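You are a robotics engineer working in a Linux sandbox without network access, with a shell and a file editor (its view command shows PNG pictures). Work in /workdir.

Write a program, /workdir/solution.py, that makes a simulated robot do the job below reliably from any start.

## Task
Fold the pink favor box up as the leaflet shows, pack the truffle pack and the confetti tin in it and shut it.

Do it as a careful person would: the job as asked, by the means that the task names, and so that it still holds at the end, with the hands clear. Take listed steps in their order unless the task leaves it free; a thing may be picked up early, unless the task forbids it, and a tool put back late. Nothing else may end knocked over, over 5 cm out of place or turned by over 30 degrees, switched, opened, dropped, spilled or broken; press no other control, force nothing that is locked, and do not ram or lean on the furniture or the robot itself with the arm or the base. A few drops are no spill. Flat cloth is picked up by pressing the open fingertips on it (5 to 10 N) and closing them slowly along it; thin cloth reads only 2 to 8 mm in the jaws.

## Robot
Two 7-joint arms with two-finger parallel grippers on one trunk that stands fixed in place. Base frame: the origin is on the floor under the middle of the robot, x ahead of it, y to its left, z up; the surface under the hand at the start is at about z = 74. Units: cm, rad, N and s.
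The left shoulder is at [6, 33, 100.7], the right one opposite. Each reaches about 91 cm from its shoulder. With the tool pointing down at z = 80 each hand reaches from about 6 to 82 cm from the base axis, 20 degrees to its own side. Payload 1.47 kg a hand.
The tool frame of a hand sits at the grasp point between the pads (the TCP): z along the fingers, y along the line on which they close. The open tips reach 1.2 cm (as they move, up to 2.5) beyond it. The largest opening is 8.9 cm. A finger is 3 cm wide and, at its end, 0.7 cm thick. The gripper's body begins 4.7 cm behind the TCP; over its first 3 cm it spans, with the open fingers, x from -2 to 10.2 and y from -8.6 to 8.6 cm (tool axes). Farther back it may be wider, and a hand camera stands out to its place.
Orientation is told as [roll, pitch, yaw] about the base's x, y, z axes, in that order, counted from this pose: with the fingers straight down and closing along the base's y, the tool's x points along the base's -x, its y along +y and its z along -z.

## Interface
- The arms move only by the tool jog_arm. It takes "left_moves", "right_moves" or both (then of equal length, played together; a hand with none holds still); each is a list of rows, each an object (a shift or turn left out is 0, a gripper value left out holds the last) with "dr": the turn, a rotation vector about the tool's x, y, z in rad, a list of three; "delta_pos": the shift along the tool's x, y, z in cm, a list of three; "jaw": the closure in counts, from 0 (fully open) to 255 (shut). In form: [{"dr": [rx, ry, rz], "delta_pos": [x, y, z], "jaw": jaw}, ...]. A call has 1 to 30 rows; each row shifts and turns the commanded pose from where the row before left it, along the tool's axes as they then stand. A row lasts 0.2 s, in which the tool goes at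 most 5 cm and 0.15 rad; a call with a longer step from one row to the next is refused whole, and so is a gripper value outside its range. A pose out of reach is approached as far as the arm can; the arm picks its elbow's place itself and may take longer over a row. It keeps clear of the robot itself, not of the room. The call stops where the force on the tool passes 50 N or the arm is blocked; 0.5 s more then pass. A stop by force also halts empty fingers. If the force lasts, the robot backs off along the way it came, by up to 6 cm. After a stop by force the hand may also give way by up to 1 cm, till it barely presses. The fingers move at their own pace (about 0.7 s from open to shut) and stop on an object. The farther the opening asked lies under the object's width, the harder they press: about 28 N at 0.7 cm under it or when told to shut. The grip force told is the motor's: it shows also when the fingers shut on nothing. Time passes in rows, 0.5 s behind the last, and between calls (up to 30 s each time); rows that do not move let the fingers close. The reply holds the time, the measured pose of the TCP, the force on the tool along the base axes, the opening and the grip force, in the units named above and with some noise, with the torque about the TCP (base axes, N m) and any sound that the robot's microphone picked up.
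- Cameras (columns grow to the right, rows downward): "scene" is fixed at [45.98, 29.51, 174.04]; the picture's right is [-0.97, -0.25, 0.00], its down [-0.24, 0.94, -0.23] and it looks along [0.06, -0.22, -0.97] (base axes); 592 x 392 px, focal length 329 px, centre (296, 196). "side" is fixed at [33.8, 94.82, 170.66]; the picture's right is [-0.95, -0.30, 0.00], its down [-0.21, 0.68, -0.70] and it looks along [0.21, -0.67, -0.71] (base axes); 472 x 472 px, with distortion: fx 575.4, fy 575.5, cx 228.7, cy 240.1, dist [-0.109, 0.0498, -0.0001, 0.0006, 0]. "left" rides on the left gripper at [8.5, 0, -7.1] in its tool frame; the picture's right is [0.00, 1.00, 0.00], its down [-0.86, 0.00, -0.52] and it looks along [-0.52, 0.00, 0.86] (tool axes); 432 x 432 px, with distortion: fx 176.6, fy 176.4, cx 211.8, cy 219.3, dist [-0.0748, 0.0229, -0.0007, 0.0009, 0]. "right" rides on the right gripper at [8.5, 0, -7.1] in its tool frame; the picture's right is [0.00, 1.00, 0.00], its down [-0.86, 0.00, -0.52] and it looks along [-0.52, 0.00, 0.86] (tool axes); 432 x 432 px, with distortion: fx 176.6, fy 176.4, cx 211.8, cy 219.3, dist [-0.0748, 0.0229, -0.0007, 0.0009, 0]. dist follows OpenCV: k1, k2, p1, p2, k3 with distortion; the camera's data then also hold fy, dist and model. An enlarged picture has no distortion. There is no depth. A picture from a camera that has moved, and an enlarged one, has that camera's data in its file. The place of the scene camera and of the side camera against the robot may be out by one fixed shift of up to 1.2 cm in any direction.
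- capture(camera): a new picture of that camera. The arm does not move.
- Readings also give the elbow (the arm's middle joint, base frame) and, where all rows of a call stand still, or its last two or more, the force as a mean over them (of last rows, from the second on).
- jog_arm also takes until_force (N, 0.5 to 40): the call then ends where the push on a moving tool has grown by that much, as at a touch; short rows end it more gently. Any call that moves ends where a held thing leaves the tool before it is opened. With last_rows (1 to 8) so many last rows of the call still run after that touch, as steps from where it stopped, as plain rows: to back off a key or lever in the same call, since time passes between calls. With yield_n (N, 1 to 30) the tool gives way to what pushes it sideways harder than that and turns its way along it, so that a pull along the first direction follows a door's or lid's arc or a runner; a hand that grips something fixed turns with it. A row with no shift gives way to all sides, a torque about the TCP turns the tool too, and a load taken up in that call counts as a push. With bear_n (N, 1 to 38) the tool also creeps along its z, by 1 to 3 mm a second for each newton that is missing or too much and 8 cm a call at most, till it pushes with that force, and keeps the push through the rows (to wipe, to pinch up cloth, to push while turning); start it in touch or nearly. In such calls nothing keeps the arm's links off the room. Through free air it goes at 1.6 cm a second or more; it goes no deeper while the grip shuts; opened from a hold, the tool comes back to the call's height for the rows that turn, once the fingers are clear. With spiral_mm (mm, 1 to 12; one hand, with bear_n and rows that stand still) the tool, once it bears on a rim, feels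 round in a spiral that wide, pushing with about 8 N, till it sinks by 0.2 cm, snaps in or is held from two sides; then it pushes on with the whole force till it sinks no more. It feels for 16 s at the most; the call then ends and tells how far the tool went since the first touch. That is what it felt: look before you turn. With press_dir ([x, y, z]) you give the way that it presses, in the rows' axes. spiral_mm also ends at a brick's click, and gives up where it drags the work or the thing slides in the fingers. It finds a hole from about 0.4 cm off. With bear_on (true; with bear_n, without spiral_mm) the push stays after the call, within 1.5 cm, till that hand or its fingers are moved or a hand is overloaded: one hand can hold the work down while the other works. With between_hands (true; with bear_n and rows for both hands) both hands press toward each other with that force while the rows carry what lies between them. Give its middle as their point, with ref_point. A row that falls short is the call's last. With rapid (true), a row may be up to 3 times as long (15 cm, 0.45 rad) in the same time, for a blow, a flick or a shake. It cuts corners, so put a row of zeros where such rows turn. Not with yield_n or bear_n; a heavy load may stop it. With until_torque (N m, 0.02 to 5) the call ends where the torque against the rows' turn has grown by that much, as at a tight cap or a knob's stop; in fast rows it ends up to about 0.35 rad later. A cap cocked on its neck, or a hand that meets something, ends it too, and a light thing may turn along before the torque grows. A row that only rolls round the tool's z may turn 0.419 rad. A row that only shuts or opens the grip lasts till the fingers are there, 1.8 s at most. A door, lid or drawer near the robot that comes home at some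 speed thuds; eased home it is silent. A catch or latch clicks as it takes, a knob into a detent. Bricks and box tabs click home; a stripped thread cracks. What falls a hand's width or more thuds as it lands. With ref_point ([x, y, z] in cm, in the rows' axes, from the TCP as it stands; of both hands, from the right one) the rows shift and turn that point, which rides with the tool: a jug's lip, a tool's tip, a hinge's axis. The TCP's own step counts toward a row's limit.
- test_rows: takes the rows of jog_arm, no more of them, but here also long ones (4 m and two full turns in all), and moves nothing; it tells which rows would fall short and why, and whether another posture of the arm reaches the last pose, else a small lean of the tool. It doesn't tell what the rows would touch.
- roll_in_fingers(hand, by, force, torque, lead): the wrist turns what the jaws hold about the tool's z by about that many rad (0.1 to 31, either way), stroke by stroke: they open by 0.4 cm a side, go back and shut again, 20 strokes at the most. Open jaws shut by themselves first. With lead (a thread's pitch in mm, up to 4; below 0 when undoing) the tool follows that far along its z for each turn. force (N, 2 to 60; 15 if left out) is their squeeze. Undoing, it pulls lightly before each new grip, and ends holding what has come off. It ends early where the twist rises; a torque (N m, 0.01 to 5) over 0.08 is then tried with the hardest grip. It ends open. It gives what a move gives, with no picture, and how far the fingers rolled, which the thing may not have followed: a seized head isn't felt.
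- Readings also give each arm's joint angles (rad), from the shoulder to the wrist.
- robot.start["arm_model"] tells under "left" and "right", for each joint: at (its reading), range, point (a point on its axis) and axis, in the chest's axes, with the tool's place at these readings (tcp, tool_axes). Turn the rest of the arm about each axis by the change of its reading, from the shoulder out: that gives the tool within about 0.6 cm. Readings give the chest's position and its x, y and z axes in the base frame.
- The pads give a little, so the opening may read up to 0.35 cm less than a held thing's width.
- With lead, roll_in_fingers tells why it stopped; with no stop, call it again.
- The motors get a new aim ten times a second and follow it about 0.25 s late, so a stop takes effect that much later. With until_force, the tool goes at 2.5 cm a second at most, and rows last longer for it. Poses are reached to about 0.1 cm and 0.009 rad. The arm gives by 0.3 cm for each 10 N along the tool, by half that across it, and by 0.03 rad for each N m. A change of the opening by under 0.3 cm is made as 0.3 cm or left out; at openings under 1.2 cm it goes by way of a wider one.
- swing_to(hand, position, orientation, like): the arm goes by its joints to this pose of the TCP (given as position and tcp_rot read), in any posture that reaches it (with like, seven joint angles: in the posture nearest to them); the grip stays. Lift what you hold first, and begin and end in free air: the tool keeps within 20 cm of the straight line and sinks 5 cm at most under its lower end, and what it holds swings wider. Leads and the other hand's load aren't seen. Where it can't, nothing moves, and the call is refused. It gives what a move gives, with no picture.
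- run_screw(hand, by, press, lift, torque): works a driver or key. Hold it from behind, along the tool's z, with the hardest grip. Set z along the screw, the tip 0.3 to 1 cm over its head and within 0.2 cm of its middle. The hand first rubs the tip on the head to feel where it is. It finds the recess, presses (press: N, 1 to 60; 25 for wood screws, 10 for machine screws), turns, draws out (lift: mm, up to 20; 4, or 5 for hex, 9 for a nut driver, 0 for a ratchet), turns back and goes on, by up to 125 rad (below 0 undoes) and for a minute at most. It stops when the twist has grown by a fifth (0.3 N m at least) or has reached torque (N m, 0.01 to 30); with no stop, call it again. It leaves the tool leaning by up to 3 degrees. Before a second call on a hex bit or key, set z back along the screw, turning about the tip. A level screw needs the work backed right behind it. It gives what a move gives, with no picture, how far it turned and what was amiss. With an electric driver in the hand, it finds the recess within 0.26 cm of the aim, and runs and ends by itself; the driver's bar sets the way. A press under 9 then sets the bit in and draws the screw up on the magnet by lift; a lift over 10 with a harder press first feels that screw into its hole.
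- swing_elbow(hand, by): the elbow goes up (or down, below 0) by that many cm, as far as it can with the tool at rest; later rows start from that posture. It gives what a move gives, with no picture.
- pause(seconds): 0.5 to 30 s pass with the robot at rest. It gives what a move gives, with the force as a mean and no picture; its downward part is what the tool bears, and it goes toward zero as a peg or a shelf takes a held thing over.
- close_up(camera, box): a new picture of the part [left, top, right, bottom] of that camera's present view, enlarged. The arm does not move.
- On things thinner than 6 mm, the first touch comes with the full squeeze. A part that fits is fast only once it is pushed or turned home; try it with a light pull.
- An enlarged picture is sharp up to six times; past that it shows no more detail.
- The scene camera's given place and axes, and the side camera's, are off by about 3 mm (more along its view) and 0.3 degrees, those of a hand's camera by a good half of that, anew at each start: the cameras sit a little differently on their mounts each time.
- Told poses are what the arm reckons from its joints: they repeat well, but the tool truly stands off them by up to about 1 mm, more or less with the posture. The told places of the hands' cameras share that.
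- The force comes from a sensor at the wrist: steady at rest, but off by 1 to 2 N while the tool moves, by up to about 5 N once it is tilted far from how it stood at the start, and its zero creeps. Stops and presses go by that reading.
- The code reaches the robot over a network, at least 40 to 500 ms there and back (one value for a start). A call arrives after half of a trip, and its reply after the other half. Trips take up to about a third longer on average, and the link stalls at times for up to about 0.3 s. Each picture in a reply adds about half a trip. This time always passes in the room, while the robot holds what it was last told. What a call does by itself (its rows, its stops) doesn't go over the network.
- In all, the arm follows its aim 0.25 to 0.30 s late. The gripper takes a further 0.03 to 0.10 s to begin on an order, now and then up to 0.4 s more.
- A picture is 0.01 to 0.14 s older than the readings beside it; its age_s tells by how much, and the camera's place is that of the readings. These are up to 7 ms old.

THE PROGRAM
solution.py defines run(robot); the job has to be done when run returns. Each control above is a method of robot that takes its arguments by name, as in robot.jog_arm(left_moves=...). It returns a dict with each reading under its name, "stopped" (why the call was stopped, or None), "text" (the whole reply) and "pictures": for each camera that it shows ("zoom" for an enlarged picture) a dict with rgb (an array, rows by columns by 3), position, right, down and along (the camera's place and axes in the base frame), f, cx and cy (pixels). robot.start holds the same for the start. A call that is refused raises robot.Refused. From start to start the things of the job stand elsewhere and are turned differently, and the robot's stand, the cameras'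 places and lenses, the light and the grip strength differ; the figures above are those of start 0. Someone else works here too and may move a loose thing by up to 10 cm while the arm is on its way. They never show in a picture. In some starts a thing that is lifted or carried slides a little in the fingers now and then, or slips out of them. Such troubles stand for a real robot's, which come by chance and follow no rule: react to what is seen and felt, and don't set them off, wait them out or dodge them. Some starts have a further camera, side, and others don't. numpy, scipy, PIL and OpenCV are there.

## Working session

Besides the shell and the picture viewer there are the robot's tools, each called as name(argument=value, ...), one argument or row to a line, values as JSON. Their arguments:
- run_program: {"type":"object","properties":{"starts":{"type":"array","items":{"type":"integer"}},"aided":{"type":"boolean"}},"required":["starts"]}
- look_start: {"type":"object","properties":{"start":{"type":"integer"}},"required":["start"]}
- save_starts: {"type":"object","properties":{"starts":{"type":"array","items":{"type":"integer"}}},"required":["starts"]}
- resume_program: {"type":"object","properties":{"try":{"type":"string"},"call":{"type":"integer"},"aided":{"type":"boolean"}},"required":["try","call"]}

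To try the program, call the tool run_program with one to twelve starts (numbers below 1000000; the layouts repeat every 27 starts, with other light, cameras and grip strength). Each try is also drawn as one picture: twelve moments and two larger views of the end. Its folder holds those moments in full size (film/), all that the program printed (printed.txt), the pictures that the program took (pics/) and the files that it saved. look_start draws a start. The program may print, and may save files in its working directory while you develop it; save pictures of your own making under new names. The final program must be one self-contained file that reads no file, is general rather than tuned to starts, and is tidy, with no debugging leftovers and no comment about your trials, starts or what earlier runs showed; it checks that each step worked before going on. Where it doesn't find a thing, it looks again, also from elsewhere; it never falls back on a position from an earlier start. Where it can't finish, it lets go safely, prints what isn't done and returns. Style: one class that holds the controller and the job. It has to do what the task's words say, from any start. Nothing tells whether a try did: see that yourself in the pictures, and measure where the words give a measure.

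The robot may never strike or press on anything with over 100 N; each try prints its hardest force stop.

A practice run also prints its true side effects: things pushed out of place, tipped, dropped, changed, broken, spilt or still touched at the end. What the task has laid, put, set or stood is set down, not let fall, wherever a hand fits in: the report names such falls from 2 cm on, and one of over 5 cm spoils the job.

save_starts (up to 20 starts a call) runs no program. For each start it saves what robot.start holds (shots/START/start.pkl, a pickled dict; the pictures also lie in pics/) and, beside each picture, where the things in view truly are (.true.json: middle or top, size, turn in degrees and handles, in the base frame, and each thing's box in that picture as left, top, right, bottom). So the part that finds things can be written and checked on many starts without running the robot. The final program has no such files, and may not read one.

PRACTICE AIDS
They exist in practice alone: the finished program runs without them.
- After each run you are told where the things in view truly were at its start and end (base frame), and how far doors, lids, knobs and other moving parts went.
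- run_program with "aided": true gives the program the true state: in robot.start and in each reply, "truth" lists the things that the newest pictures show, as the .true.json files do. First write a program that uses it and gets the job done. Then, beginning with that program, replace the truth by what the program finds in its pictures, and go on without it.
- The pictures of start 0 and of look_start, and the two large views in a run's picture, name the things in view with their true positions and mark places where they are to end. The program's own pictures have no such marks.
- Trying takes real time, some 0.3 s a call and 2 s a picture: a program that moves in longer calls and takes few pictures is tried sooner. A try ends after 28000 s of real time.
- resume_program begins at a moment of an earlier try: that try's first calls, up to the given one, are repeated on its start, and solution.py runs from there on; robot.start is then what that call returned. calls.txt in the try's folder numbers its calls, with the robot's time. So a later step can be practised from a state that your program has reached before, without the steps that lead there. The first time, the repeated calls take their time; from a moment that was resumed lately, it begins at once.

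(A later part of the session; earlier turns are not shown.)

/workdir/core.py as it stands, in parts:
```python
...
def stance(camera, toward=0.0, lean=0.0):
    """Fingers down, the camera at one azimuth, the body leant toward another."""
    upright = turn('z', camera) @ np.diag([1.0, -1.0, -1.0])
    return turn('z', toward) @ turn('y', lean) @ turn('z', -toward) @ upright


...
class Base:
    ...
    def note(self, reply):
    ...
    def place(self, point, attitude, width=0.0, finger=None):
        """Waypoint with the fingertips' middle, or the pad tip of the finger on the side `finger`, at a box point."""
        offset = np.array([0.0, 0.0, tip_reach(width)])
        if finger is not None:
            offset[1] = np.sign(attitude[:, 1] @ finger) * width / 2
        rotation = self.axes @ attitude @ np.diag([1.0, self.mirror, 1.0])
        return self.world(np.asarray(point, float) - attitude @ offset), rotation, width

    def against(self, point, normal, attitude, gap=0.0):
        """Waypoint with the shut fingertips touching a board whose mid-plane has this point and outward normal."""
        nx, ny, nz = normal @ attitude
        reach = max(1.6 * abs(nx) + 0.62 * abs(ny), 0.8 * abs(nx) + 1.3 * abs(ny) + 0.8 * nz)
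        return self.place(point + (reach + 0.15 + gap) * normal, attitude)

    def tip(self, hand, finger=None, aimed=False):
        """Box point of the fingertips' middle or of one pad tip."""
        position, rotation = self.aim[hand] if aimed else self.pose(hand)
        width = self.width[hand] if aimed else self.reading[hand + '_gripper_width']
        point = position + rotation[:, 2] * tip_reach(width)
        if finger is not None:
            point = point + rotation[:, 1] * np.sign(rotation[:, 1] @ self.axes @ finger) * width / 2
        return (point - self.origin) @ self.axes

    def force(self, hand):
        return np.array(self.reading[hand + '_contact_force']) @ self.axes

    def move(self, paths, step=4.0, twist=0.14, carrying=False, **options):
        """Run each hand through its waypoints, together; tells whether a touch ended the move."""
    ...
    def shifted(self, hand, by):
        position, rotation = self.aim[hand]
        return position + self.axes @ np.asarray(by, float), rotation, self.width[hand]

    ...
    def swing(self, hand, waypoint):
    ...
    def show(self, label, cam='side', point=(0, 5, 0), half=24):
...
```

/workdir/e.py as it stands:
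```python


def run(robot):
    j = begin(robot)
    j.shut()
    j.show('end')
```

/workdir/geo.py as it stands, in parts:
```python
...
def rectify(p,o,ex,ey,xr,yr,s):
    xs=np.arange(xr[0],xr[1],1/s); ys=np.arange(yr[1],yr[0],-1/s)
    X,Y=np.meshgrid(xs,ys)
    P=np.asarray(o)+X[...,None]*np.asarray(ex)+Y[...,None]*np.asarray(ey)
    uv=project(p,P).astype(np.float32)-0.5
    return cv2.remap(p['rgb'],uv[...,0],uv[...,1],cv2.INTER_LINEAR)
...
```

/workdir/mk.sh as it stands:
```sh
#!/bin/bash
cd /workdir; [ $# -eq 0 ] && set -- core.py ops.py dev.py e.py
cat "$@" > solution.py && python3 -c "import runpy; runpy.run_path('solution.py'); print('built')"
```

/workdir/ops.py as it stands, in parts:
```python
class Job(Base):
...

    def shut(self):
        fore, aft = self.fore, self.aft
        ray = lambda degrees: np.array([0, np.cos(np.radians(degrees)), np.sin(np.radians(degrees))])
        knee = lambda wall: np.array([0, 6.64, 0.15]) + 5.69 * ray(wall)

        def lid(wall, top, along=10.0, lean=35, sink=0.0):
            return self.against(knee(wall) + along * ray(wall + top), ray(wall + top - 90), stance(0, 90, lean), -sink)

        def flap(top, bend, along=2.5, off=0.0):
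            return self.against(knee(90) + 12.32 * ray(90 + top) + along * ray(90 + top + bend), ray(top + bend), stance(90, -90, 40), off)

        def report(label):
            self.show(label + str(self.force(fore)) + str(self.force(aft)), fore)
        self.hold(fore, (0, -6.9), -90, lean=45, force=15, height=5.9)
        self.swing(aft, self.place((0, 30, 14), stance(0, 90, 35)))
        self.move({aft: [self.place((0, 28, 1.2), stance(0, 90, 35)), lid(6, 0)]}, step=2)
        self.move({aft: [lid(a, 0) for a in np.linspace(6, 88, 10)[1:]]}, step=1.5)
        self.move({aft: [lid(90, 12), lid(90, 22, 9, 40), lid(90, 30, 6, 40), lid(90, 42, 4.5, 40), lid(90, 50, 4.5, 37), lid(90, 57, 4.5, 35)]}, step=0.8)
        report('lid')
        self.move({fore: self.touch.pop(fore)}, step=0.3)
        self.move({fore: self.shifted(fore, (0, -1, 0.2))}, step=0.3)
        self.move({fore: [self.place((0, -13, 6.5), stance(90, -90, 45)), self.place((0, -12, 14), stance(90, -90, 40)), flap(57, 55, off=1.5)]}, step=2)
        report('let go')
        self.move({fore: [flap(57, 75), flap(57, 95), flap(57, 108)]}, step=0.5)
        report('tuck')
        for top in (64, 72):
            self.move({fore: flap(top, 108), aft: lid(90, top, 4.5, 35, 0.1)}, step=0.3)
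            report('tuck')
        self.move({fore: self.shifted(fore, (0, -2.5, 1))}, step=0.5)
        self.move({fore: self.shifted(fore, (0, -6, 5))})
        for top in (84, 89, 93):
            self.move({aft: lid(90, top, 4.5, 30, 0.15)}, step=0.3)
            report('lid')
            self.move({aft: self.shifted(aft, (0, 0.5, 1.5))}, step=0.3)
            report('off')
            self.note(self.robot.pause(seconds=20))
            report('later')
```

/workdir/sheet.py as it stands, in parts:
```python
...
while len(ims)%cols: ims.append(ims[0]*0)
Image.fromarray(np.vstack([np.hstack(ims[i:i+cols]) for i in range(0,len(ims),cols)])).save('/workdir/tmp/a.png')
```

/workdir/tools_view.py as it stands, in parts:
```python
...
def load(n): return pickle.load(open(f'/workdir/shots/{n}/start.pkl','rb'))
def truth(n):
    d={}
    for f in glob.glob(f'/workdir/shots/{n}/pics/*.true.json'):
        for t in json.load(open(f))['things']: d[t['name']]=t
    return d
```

```bash
cd /workdir
python3 - <<'EOF'
s=open('/workdir/core.py').read()
a=s.index("    def against("); b=s.index("    def tip(self, hand,")
s=s[:a]+'''    def against(self, point, normal, attitude, gap=0.0):
        """Waypoint with the shut fingers touching a board at this point of its mid-plane, from the normal's side."""
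        n = normal @ attitude
        corners = np.array([[1.6, 0.62, 0.0], [0.8, 1.3, -0.8]]) * [*-np.clip(5 * n[:2], -1, 1), 1]
        return self.place(point + (0.15 + gap) * normal - attitude @ corners[np.argmin(corners @ n)], attitude)

'''+s[b:]
open('/workdir/core.py','w').write(s)
s=open('/workdir/ops.py').read()
a=s.index("    def shut(self):")
s=s[:a]+'''    def shut(self):
        fore, aft = self.fore, self.aft
        ray = lambda degrees: np.array([0, np.cos(np.radians(degrees)), np.sin(np.radians(degrees))])
        knee = lambda wall: np.array([0, 6.64, 0.15]) + 5.69 * ray(wall)

        def lid(wall, top, along=10.0, lean=35, sink=0.0):
            return self.against(knee(wall) + along * ray(wall + top), ray(wall + top - 90), stance(0, 90, lean), -sink)

        def flap(top, bend, along=3.4, off=0.0):
            return self.against(knee(90) + 12.32 * ray(90 + top) + along * ray(90 + top + bend), ray(top + bend), stance(0, -90, 45), off)

        def stop(gap, height=3.6):
            return self.against(np.array([0, -6.67, height]), ray(180), stance(0, -90, 58), gap)

        def report(label):
            self.show(label + str(self.force(fore)) + str(self.force(aft)), fore)
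        self.swing(fore, stop(4, 14))
        self.move({fore: stop(2)})
        self.move({fore: stop(0)}, step=0.5)
        self.swing(aft, self.place((0, 30, 14), stance(0, 90, 35)))
        self.move({aft: [self.place((0, 28, 1.2), stance(0, 90, 35)), lid(6, 0)]}, step=2)
        self.move({aft: [lid(a, 0) for a in np.linspace(6, 88, 10)[1:]]}, step=1.5)
        report('up')
        self.move({aft: [lid(90, 10), lid(90, 20, 8.5, 40), lid(90, 30, 6.5, 40), lid(90, 42, 5, 40), lid(90, 50, 5, 37), lid(90, 58, 5, 35)]}, step=0.8)
        report('lid')
        self.move({fore: stop(1)}, step=0.3)
        self.move({fore: [stop(6), stop(6, 13), flap(58, 55, off=1.0)]}, step=2)
        report('let go')
        self.move({fore: [flap(58, 75), flap(58, 95), flap(58, 114)]}, step=0.5)
        report('tuck')
        for top, bend, along in ((63, 114, 3.4), (68, 113, 3.4), (74, 112, 2.2)):
            self.move({fore: flap(top, bend, along), aft: lid(90, top, 5, 35, 0.1)}, step=0.3)
            report('tuck')
        self.move({fore: self.shifted(fore, (0, -2.5, 1))}, step=0.5)
        self.move({fore: self.shifted(fore, (0, -6, 5))})
        for top in (84, 89, 93):
            self.move({aft: lid(90, top, 5, 30, 0.15)}, step=0.3)
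            report('lid')
            self.move({aft: self.shifted(aft, (0, 0.5, 1.5))}, step=0.3)
            report('off')
            self.note(self.robot.pause(seconds=20))
            report('later')
'''
open('/workdir/ops.py','w').write(s)
EOF
./mk.sh
```

```text
built
```

resume_program(
  try="045_start20",
  call=356,
  aided=true,
)

```text
start 20: the program ran to its end; ended at 861 s after 43 calls; force stops 0; side effects: none; picture: runs/049_start20/film.png
truly, at the start (base frame, cm): pink favor box middle [56.3, -4.6, 74.1], turned 0.0 degrees; truffle pack middle [54.7, -32.8, 74.9], turned 177.0 degrees; pink favor box inside top [56.3, -4.5, 74.3], turned 0.0 degrees; confetti tin middle [70.2, 27.6, 74.9], turned -93.0 degrees; pink favor box left front ear middle [44.8, -13.9, 74.1], turned to -0.0 degrees (shut 90.0, open 0.0); pink favor box inner wall middle [56.3, -20.5, 74.1], turned to -0.0 degrees (shut 90.0, open 0.0); pink favor box wall top middle [56.3, -17.4, 74.1], turned to -0.0 degrees (shut 90.0, open 0.0); pink favor box front wall middle [56.3, -14.2, 74.1], turned to -0.0 degrees (shut 90.0, open 0.0); pink favor box left side middle [44.8, -4.6, 74.1], turned to -0.0 degrees (shut 90.0, open 0.0); coupe glass middle [54.1, -41.7, 78.4], turned -90.0 degrees; pink favor box left back ear middle [44.8, 4.6, 74.1], turned to 0.0 degrees (shut 90.0, open 0.0); coupe glass middle [51.5, -51.5, 78.4], turned -90.0 degrees; pink favor box right front ear middle [67.8, -13.9, 74.1], turned to -0.0 degrees (shut 90.0, open 0.0); coupe glass middle [61.9, -48.1, 78.4], turned -90.0 degrees; coupe glass middle [69.3, -41.2, 78.4], turned -90.0 degrees; pink favor box back wall middle [56.3, 4.9, 74.1], turned to -0.0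 degrees (shut 90.0, open 0.0)
truly, at the end (base frame, cm): pink favor box middle [55.0, -4.0, 74.2], turned 0.0 degrees; truffle pack middle [54.7, -32.8, 74.9], turned 177.0 degrees; pink favor box inside top [55.0, -3.9, 74.3], turned 0.0 degrees; confetti tin middle [70.2, 27.6, 74.9], turned -93.0 degrees; pink favor box lid middle [55.0, -3.3, 79.8], turned to 93.0 degrees (shut 90.0, open 0.0); pink favor box back wall middle [55.0, 2.7, 77.0], turned to 87.8 degrees (shut 90.0, open 0.0); pink favor box right back ear middle [60.7, 2.3, 77.0], turned to 89.5 degrees (shut 90.0, open 0.0); pink favor box left back ear middle [49.3, 2.3, 77.0], turned to 89.5 degrees (shut 90.0, open 0.0); pink favor box wall top middle [55.1, -10.4, 79.9], turned to 80.4 degrees (shut 90.0, open 0.0); pink favor box lid flap middle [55.1, -9.6, 77.3], turned to 86.8 degrees (shut 90.0, open 0.0); pink favor box right lid wing middle [63.3, -3.6, 77.6], turned to 88.6 degrees (shut 90.0, open 0.0); pink favor box left lid wing middle [46.8, -3.7, 77.6], turned to 89.0 degrees (shut 90.0, open 0.0); pink favor box inner wall middle [55.1, -10.0, 77.2], turned to 98.8 degrees (shut 90.0, open 0.0); pink favor box right side middle [63.7, -4.0, 77.0], turned to 89.4 degrees (shut 90.0, open 0.0); pink favor box left side middle [46.3, -4.1, 77.0], turned to 89.4 degrees (shut 90.0, open 0.0); pink favor box front wall middle [55.1, -10.7, 77.0], turned to 89.6 degrees (shut 90.0, open 0.0)
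truly, parts that move: pink favor box left front ear turns from 90 (shut) to 0 (open) degrees: -0 at the start, -0 to 89.6 on the way, 89.6 at the end; pink favor box inner wall turns from 90 (shut) to 0 (open) degrees: -0 at the start, -0 to 99.7 on the way, 98.8 at the end; pink favor box wall top turns from 90 (shut) to 0 (open) degrees: -0 at the start, -0 to 80.4 on the way, 80.4 at the end; pink favor box front wall turns from 90 (shut) to 0 (open) degrees: -0 at the start, -0 to 89.6 on the way, 89.6 at the end; pink favor box left side turns from 90 (shut) to 0 (open) degrees: -0 at the start, -0 to 89.4 on the way, 89.4 at the end; pink favor box left back ear turns from 90 (shut) to 0 (open) degrees: 0 at the start, 0 to 90.8 on the way, 89.5 at the end; pink favor box right front ear turns from 90 (shut) to 0 (open) degrees: -0 at the start, -0 to 89.6 on the way, 89.6 at the end; pink favor box back wall turns from 90 (shut) to 0 (open) degrees: -0 at the start, -0 to 90.4 on the way, 87.8 at the end
751s up[-1.2 -0.4 -0.8][-0.4  0.8  0.1]: bw=73 fw=90 iw=100 lbe=88 lfe=90 llw=89 ls=89 ld=6 lf=72 rbe=88 rfe=90 rlw=89 rs=89 wt=80 | box [55.0, -3.6, 75.6] 0.0 13
756s lid[-0.8 -1.7 -1. ][-0.8  2.4  1. ]: bw=90 lbe=90 ld=55 rbe=90 | box [55.0, -4.3, 74.2] 0.0 0
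763s let go[-0.7  0.1 -0.3][-0.2  0.5  1.2]: ld=54 | box [55.0, -4.5, 74.1] 0.0 0
767s tuck[-0.7 -1.2  0.3][-0.7  1.2  0.8]: bw=90 ld=60 lf=103 | box [55.0, -3.8, 74.1] 0.0 0
769s tuck[-0.8 -0.9 -0.1][-0.4  1.2  2.2]: bw=90 ld=64 lf=105 | box [55.0, -3.8, 74.1] 0.0 0
771s tuck[-1.2 -1.3 -0.1][0.1 1.  0.8]: ld=68 lf=103 | box [55.0, -3.8, 74.1] 0.0 0
      SOUND heard: click, click
774s tuck[-8.3 -1.7 14.9][0.1 1.6 3. ]: ld=72 wt=80 | box [55.0, -3.8, 74.1] 0.0 0
780s lid[-0.8  0.5 -0.4][ 0.  -0.4  1.6]: bw=87 ld=86 lf=92 | box [55.1, -4.1, 74.1] 0.0 0
783s off[-0.9  0.5 -0.2][-0.3  0.2 -0.4]:  | box [55.1, -4.1, 74.1] 0.0 0
804s later[-0.8  0.6 -0.4][-0.3  0.  -0.4]:  | box [55.1, -4.1, 74.1] 0.0 0
807s lid[-0.6  0.5 -0.4][-0.8  1.2  2.5]: bw=88 ld=89 lf=90 | box [55.1, -4.1, 74.1] 0.0 0
810s off[-0.9  0.7 -0.4][-0.4  0.2 -0.5]: ld=90 lf=89 | box [55.1, -4.1, 74.1] 0.0 0
832s later[-0.8  0.7 -0.5][-0.2  0.2 -0.7]:  | box [55.1, -4.1, 74.1] 0.0 0
835s lid[-0.7  0.7 -0.6][-0.8  0.9  2.8]: ld=92 lf=88 | box [55.1, -4.1, 74.1] 0.0 0
838s off[-0.8  0.6 -0.5][ 0.4  0.2 -0.4]: ld=93 lf=87 | box [55.0, -4.0, 74.2] 0.0 0
859s later[-0.8  0.8 -0.6][-0.1 -0.1 -0.7]:  | box [55.0, -4.0, 74.2] 0.0 0
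859s end:  | box [55.0, -4.0, 74.2] 0.0 0
```

```bash
cd /workdir
cat geo.py tools_view.py | cut -c1-220; python3 - <<'EOF'
import sys; sys.path.insert(0,'/workdir')
from tools_view import *
import numpy as np
for n in range(27):
    t=truth(n); s=load(n)
    T=t if isinstance(t,list) else list(t.values())
    g=lambda nm:[x for x in T if x['name']==nm]
    b=g('pink favor box'); tr=g('truffle pack'); ti=g('confetti tin')
    f=lambda x: (x[0]['centre'],x[0].get('yaw')) if x else None
    print(n,f(b),f(tr),f(ti),'side' in s['pictures'], sorted(set(x['name'] for x in T if 'favor box' not in x['name'] and x['name'] not in('truffle pack','confetti tin'))) if n<1 else '')
EOF
```

```text
import numpy as np, cv2, json
from PIL import Image
def loadpic(path):
    p=json.load(open(path.replace('.png','.json')))
    p={k:(np.array(v) if isinstance(v,list) else v) for k,v in p.items()}
    p['rgb']=np.array(Image.open(path).convert('RGB')); return p
def project(p,P):
    d=np.asarray(P,float)-p['position']
    z=d@p['along']; x=d@p['right']/z; y=d@p['down']/z
    if 'dist' in p:
        k1,k2,p1,p2,k3=p['dist']; r=x*x+y*y; s=1+k1*r+k2*r*r+k3*r**3
        x,y=x*s+2*p1*x*y+p2*(r+2*x*x), y*s+p1*(r+2*y*y)+2*p2*x*y
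    return np.stack([p['cx']+p['f']*x,p['cy']+p.get('fy',p['f'])*y],-1)
def rectify(p,o,ex,ey,xr,yr,s):
    xs=np.arange(xr[0],xr[1],1/s); ys=np.arange(yr[1],yr[0],-1/s)
    X,Y=np.meshgrid(xs,ys)
    P=np.asarray(o)+X[...,None]*np.asarray(ex)+Y[...,None]*np.asarray(ey)
    uv=project(p,P).astype(np.float32)-0.5
    return cv2.remap(p['rgb'],uv[...,0],uv[...,1],cv2.INTER_LINEAR)
def grid(im,xr,yr,s,step=1,col=(0,0,255)):
    im=im.copy(); o=im.copy()
    for x in np.arange(np.ceil(xr[0]),xr[1],step):
        c=int(round((x-xr[0])*s)); cv2.line(o,(c,0),(c,im.shape[0]),col,1)
    for y in np.arange(np.ceil(yr[0]),yr[1],step):
        c=int(round((yr[1]-y)*s)); cv2.line(o,(0,c),(im.shape[1],c),col,1)
    im=cv2.addWeighted(im,0.7,o,0.3,0)
    for x in np.arange(np.ceil(xr[0]),xr[1],step):
        c=int(round((x-xr[0])*s)); cv2.putText(im,f'{x:g}',(c+1,11),0,0.38,(255,255,0),1)
    for y in np.arange(np.ceil(yr[0]),yr[1],step):
        c=int(round((yr[1]-y)*s)); cv2.putText(im,f'{y:g}',(1,c-1),0,0.38,(255,255,0),1)
    return im
import pickle, numpy as np, cv2, json, glob
from PIL import Image
def load(n): return pickle.load(open(f'/workdir/shots/{n}/start.pkl','rb'))
def truth(n):
    d={}
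    for f in glob.glob(f'/workdir/shots/{n}/pics/*.true.json'):
        for t in json.load(open(f))['things']: d[t['name']]=t
    return d
0 ([58.6, 1.9, 74.1], -19.0) ([52.3, -26.4, 74.9], -20.0) ([61.2, 38.0, 74.9], -32.0) True ['coupe glass']
1 ([54.2, -0.4, 74.1], 29.0) ([54.2, -25.6, 74.9], 27.0) ([70.8, 31.3, 74.9], 13.0) True 
2 ([64.1, -5.8, 74.1], 23.0) ([80.8, -35.0, 74.9], -17.0) ([63.4, 27.2, 74.9], -171.0) True 
3 ([59.1, -5.1, 74.1], -8.0) ([59.4, -32.6, 74.9], 9.0) ([74.6, 31.2, 74.9], -76.0) True 
4 ([61.8, -3.2, 74.1], 34.0) ([60.6, -29.9, 74.9], 143.0) ([76.3, 23.5, 74.9], -12.0) True 
5 ([60.8, 7.9, 74.1], 15.0) ([47.8, -25.4, 74.9], -167.0) ([79.6, 30.7, 74.9], -95.0) True 
6 ([57.6, -2.4, 74.1], 172.0) ([76.7, -31.5, 74.9], -16.0) ([57.3, 31.6, 74.9], 30.0) True 
7 ([52.1, -7.3, 74.1], 10.0) ([76.3, -34.2, 74.9], 9.0) ([59.7, 28.1, 74.9], -141.0) True 
8 ([55.9, -7.0, 74.1], 35.0) ([48.6, -30.3, 74.9], -29.0) ([68.6, 30.6, 74.9], 58.0) True 
9 ([52.3, -15.5, 74.1], 27.0) ([49.0, -42.7, 74.9], -175.0) ([56.6, 19.2, 74.9], -23.0) True 
10 ([60.8, -2.4, 74.1], -4.0) ([57.4, -31.9, 74.9], 21.0) ([56.8, 33.0, 74.9], 157.0) True 
11 ([51.9, -8.0, 74.1], -22.0) ([78.0, -32.1, 74.9], -22.0) ([59.9, 27.5, 74.9], -50.0) True 
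12 ([46.9, -0.3, 74.1], 1.0) ([52.1, -27.0, 74.9], -3.0) ([44.4, 36.7, 74.9], 153.0) True 
13 ([57.5, -6.1, 74.1], 10.0) ([61.3, -30.5, 74.9], -75.0) ([71.0, 24.3, 74.9], -118.0) True 
14 ([59.9, -7.4, 74.1], 19.0) ([47.4, -28.2, 74.9], -1.0) ([61.9, 32.8, 74.9], 71.0) True 
15 ([57.3, 6.5, 74.1], 18.0) ([44.0, -21.5, 74.9], -18.0) ([40.2, 38.9, 74.9], -163.0) True 
16 ([61.7, -7.4, 74.1], 6.0) ([67.3, -36.0, 74.9], 162.0) ([68.8, 27.8, 74.9], 57.0) True 
17 ([64.0, -14.9, 74.1], -3.0) ([62.8, -39.7, 74.9], 158.0) ([61.2, 20.1, 74.9], 177.0) True 
18 ([61.1, 3.3, 74.1], -5.0) ([63.4, -24.6, 74.9], -28.0) ([48.7, 41.6, 74.9], -166.0) True 
19 ([65.4, -4.3, 74.1], 4.0) ([52.0, -24.8, 74.9], 161.0) ([58.3, 32.8, 74.9], 45.0) True 
20 ([56.3, -4.6, 74.1], 0.0) ([54.7, -32.8, 74.9], 177.0) ([70.2, 27.6, 74.9], -93.0) True 
21 ([59.7, -9.5, 74.1], 4.0) ([51.0, -34.3, 74.9], -26.0) ([56.1, 27.1, 74.9], 65.0) True 
22 ([63.8, 8.9, 74.1], 6.0) ([66.3, -20.2, 74.9], 18.0) ([75.8, 39.2, 74.9], 154.0) True 
23 ([56.4, -10.6, 74.1], 2.0) ([45.5, -37.2, 74.9], -6.0) ([45.8, 27.1, 74.9], -130.0) True 
24 ([62.0, -5.1, 74.1], 7.0) ([70.7, -26.8, 74.9], 14.0) ([53.6, 30.2, 74.9], 70.0) True 
25 ([50.4, -12.9, 74.1], 21.0) ([43.0, -36.3, 74.9], 176.0) ([62.5, 26.3, 74.9], 49.0) True 
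26 ([57.9, -6.7, 74.1], 23.0) ([48.8, -28.5, 74.9], 174.0) ([52.4, 32.3, 74.9], 20.0) True 
```

```bash
cd /workdir && cat > mont.py <<'EOF'
import sys
from tools_view import *
from geo import *
ims=[]
for n in eval(sys.argv[1]):
    s=load(n); p=s['pictures']['scene']; p={k:(np.array(v) if isinstance(v,(list,tuple)) else v) for k,v in p.items()}
    k=2.6
    # image: right = -y, up = +x
    im=rectify(p,(0,0,74),(0,-1,0),(1,0,0),(-58,62),(25,100),k)
    im=(255*(im/255.)**0.7).astype(np.uint8)
    for y in (-40,-20,0,20,40): cv2.line(im,(int((58-y)*k),0),(int((58-y)*k),6),(255,255,0),1)
    for x in (40,60,80): cv2.line(im,(0,int((100-x)*k)),(6,int((100-x)*k)),(255,255,0),1)
    cv2.putText(im,str(n),(8,22),0,0.6,(255,255,0),2); ims.append(im)
c=4
while len(ims)%c: ims.append(ims[0]*0)
Image.fromarray(np.vstack([np.hstack(ims[i:i+c]) for i in range(0,len(ims),c)])).save('tmp/a.png')
EOF
python3 mont.py "range(27)"
```

```text
(no output)
```

View /workdir/tmp/a.png

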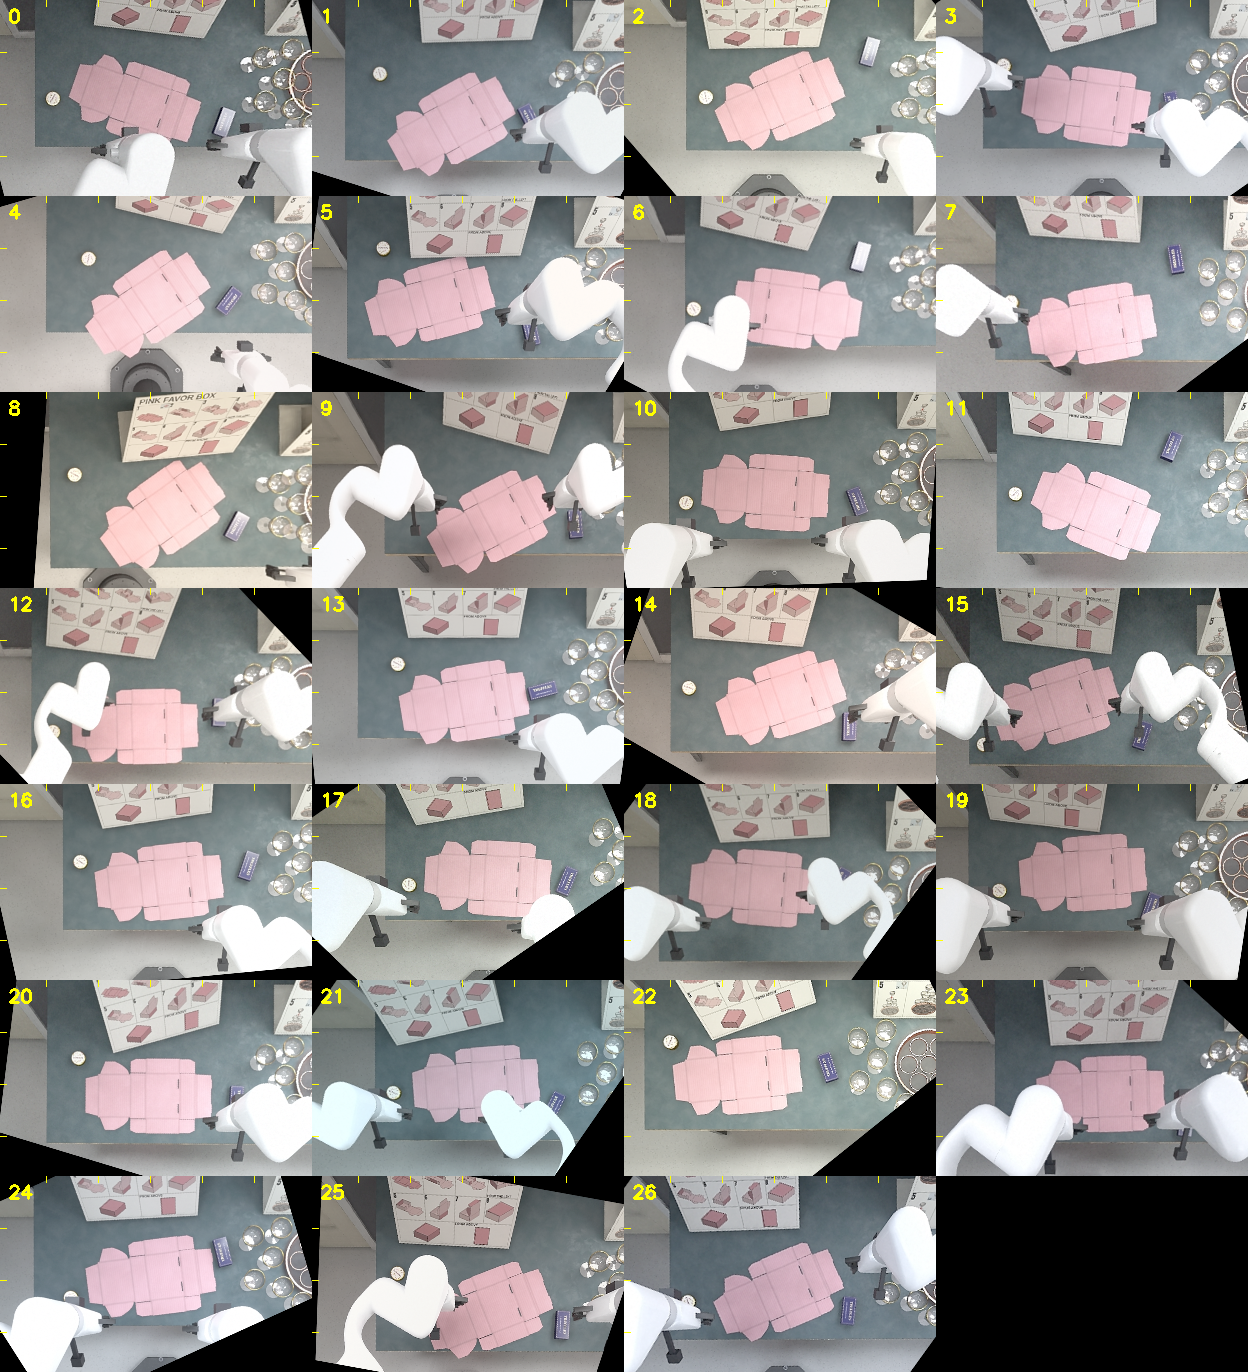

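```bash
cd /workdir && cat > lay.py <<'EOF'
from tools_view import *
from geo import *
def things(n):
    out=[]
    for f in glob.glob(f'/workdir/shots/{n}/pics/*.true.json'):
        for t in json.load(open(f))['things']:
            if not any(o['name']==t['name'] and o['centre']==t['centre'] for o in out): out.append(t)
    return out
if __name__=='__main__':
  for n in range(27):
    s=load(n); p=s['pictures']['scene']; p={k:(np.array(v) if isinstance(v,(list,tuple)) else v) for k,v in p.items()}
    k=4
    im=rectify(p,(0,0,74),(0,-1,0),(1,0,0),(-58,62),(25,100),k).astype(float)
    r,g,b=im[...,0],im[...,1],im[...,2]
    tab=((g-r)/(g+1)>0.08)&(g<150)&(g>20)
    xs=100-np.arange(im.shape[0])/k; ys=58-np.arange(im.shape[1])/k
    row=tab[:,(ys<28)&(ys>-40)].mean(1); d=row[:-4]-row[4:]; d[xs[:-4]>55]=0; e=xs[np.argmax(d)+2]
    col=tab[(xs>e+2)&(xs<e+45)].mean(0); d=col[4:]-col[:-4]; d[ys[4:]<20]=0; l=ys[np.argmax(d)+2]
    T=things(n); gl=sorted([t['centre'][:2] for t in T if t['name']=='coupe glass'],key=lambda c:-c[1])
    bx=[t for t in T if t['name']=='pink favor box'][0]
    print(n,'edge %.1f left %.1f'%(e,l),'box',bx['centre'][:2],bx['yaw'],'glasses',gl[:4], 'cam',np.round(p['position']))
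  print([t for t in things(20) if t['name'] in('coupe glass','truffle pack','confetti tin')][:4], set(t['name'] for n in range(27) for t in things(n) if 'favor' not in t['name']))
EOF
python3 lay.py
```

```text
Traceback (most recent call last):
  File "/workdir/lay.py", line 19, in <module>
    T=things(n); gl=sorted([t['centre'][:2] for t in T if t['name']=='coupe glass'],key=lambda c:-c[1])
  File "/workdir/lay.py", line 7, in things
    if not any(o['name']==t['name'] and o['centre']==t['centre'] for o in out): out.append(t)
           ~~~^^^^^^^^^^^^^^^^^^^^^^^^^^^^^^^^^^^^^^^^^^^^^^^^^^^^^^^^^^^^^^^^
  File "/workdir/lay.py", line 7, in <genexpr>
    if not any(o['name']==t['name'] and o['centre']==t['centre'] for o in out): out.append(t)
                                        ~^^^^^^^^^^
KeyError: 'centre'
```

```bash
cd /workdir && sed -i "s/if not any(o\['name'\]/if 'centre' in t and not any(o['name']/" lay.py && python3 lay.py | cut -c1-700
```

```text
0 edge 44.0 left 44.5 box [58.6, 1.9] -19.0 glasses [[59.0, -36.7]] cam [ 46.  30. 174.]
1 edge 38.2 left 45.8 box [54.2, -0.4] 29.0 glasses [[69.3, -36.2], [54.0, -36.7], [61.9, -43.1], [51.5, -46.5]] cam [ 29.   9. 182.]
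2 edge 42.2 left 34.0 box [64.1, -5.8] 23.0 glasses [[74.3, -46.2], [59.1, -46.6], [66.9, -53.1], [56.5, -56.5]] cam [ 53.   9. 194.]
3 edge 43.0 left 40.0 box [59.1, -5.1] -8.0 glasses [[59.1, -41.6]] cam [ 45. -14. 179.]
4 edge 48.2 left 40.0 box [61.8, -3.2] 34.0 glasses [[64.1, -41.6], [71.9, -48.1], [61.5, -51.5], [56.0, -58.3]] cam [ 73.   3. 189.]
5 edge 38.2 left 44.8 box [60.8, 7.9] 15.0 glasses [[69.3, -36.2], [54.0, -36.7], [61.9, -43.1], [51.5, -46.5]] cam [ 18.  12. 182.]
6 edge 42.5 left 34.5 box [57.6, -2.4] 172.0 glasses [[59.1, -46.6], [56.5, -56.5], [51.0, -63.3]] cam [ 37.  20. 184.]
7 edge 37.2 left 35.0 box [52.1, -7.3] 10.0 glasses [[54.1, -46.7], [51.5, -56.5], [46.0, -63.3]] cam [  7. -39. 214.]
8 edge 33.5 left 38.5 box [55.9, -7.0] 35.0 glasses [[64.3, -41.2], [49.1, -41.7], [56.9, -48.1], [46.5, -51.5]] cam [ 57.  35. 188.]
9 edge 38.2 left 29.5 box [52.3, -15.5] 27.0 glasses [[54.1, -51.7]] cam [  6.  -7. 203.]
10 edge 44.2 left 40.5 box [60.8, -2.4] -4.0 glasses [[59.1, -41.6]] cam [ 44.  -0. 180.]
11 edge 38.8 left 35.0 box [51.9, -8.0] -22.0 glasses [[54.1, -46.7], [61.9, -53.1], [51.5, -56.5], [46.0, -63.3]] cam [ 14.   5. 196.]
12 edge 33.8 left 46.0 box [46.9, -0.3] 1.0 glasses [] cam [ 20.  38. 208.]
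13 edge 42.2 left 40.5 box [57.5, -6.1] 10.0 glasses [[59.1, -41.6], [56.5, -51.5]] cam [ 37.  -2. 186.]
14 edge 37.8 left 39.5 box [59.9, -7.4] 19.0 glasses [[69.3, -41.2], [54.1, -41.7], [61.9, -48.1], [51.5, -51.5]] cam [ 17.  18. 183.]
15 edge 32.5 left 45.0 box [57.3, 6.5] 18.0 glasses [[64.3, -36.2], [49.0, -36.7]] cam [  5.   1. 210.]
16 edge 44.5 left 34.2 box [61.7, -7.4] 6.0 glasses [[59.1, -46.6]] cam [ 39.  -7. 187.]
17 edge 48.0 left 29.5 box [64.0, -14.9] -3.0 glasses [[64.1, -51.6]] cam [ 37. -23. 173.]
18 edge 32.0 left 44.2 box [61.1, 3.3] -5.0 glasses [[64.3, -36.2], [49.0, -36.7], [56.9, -43.1], [46.5, -46.5]] cam [ 26. -22. 208.]
19 edge 44.0 left 45.2 box [65.4, -4.3] 4.0 glasses [[59.0, -36.6], [56.5, -46.5]] cam [ 39.   4. 175.]
20 edge 37.5 left 40.2 box [56.3, -4.6] 0.0 glasses [[69.3, -41.2], [54.1, -41.7], [61.9, -48.1], [51.5, -51.5]] cam [ 27.   1. 190.]
21 edge 38.8 left 24.2 box [59.7, -9.5] 4.0 glasses [[54.1, -46.7]] cam [ 28. -33. 210.]
22 edge 43.2 left 50.5 box [63.8, 8.9] 6.0 glasses [[59.0, -31.7], [66.9, -38.1], [77.0, -41.1], [56.5, -41.5]] cam [ 26. -25. 197.]
23 edge 37.8 left 35.5 box [56.4, -10.6] 2.0 glasses [[54.1, -46.7]] cam [ 29.   3. 177.]
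24 edge 42.5 left 45.5 box [62.0, -5.1] 7.0 glasses [[59.0, -36.6]] cam [ 42.  -8. 175.]
25 edge 32.8 left 33.5 box [50.4, -12.9] 21.0 glasses [[49.1, -46.7]] cam [ 28.   4. 175.]
26 edge 37.2 left 40.8 box [57.9, -6.7] 23.0 glasses [[69.3, -41.2], [54.1, -41.7], [61.9, -48.1], [72.1, -51.1]] cam [ 35. -10. 176.]
[{'name': 'truffle pack', 'centre': [54.7, -32.8, 74.9], 'size': [10.5, 5.0, 1.9], 'yaw': 177.0, 'tilt': 0, 'foot_top_z': [74.0, 75.9], 'box': [216, 180, 258, 200]}, {'name': 'confetti tin', 'centre': [70.2, 27.6, 74.9], 'size': [5.2, 5.2, 1.8], 'yaw': -93.0, 'tilt': 0, 'foot_top_z': [74.0, 75.8], 'box': [128, 372, 158, 402]}, {'name': 'coupe glass', 'centre': [54.1, -41.7, 78.4], 'size': [7.3, 7.3, 8.8], 'yaw': -90.0, 'tilt': 0, 'foot_top_z': [74.0, 82.8], 'box': [226, 139, 254, 179]}, {'name': 'coupe glass', 'centre': [51.5, -51.5, 78.4], 'size': [7.3, 7.3, 8.8], 'yaw': -90.0, 'tilt': 0, 'foot_top_z': [74.0, 82.8], 'box': [237, 120, 264, 159]}] {'truffle pack', 'drip tray', 'confetti tin',
```

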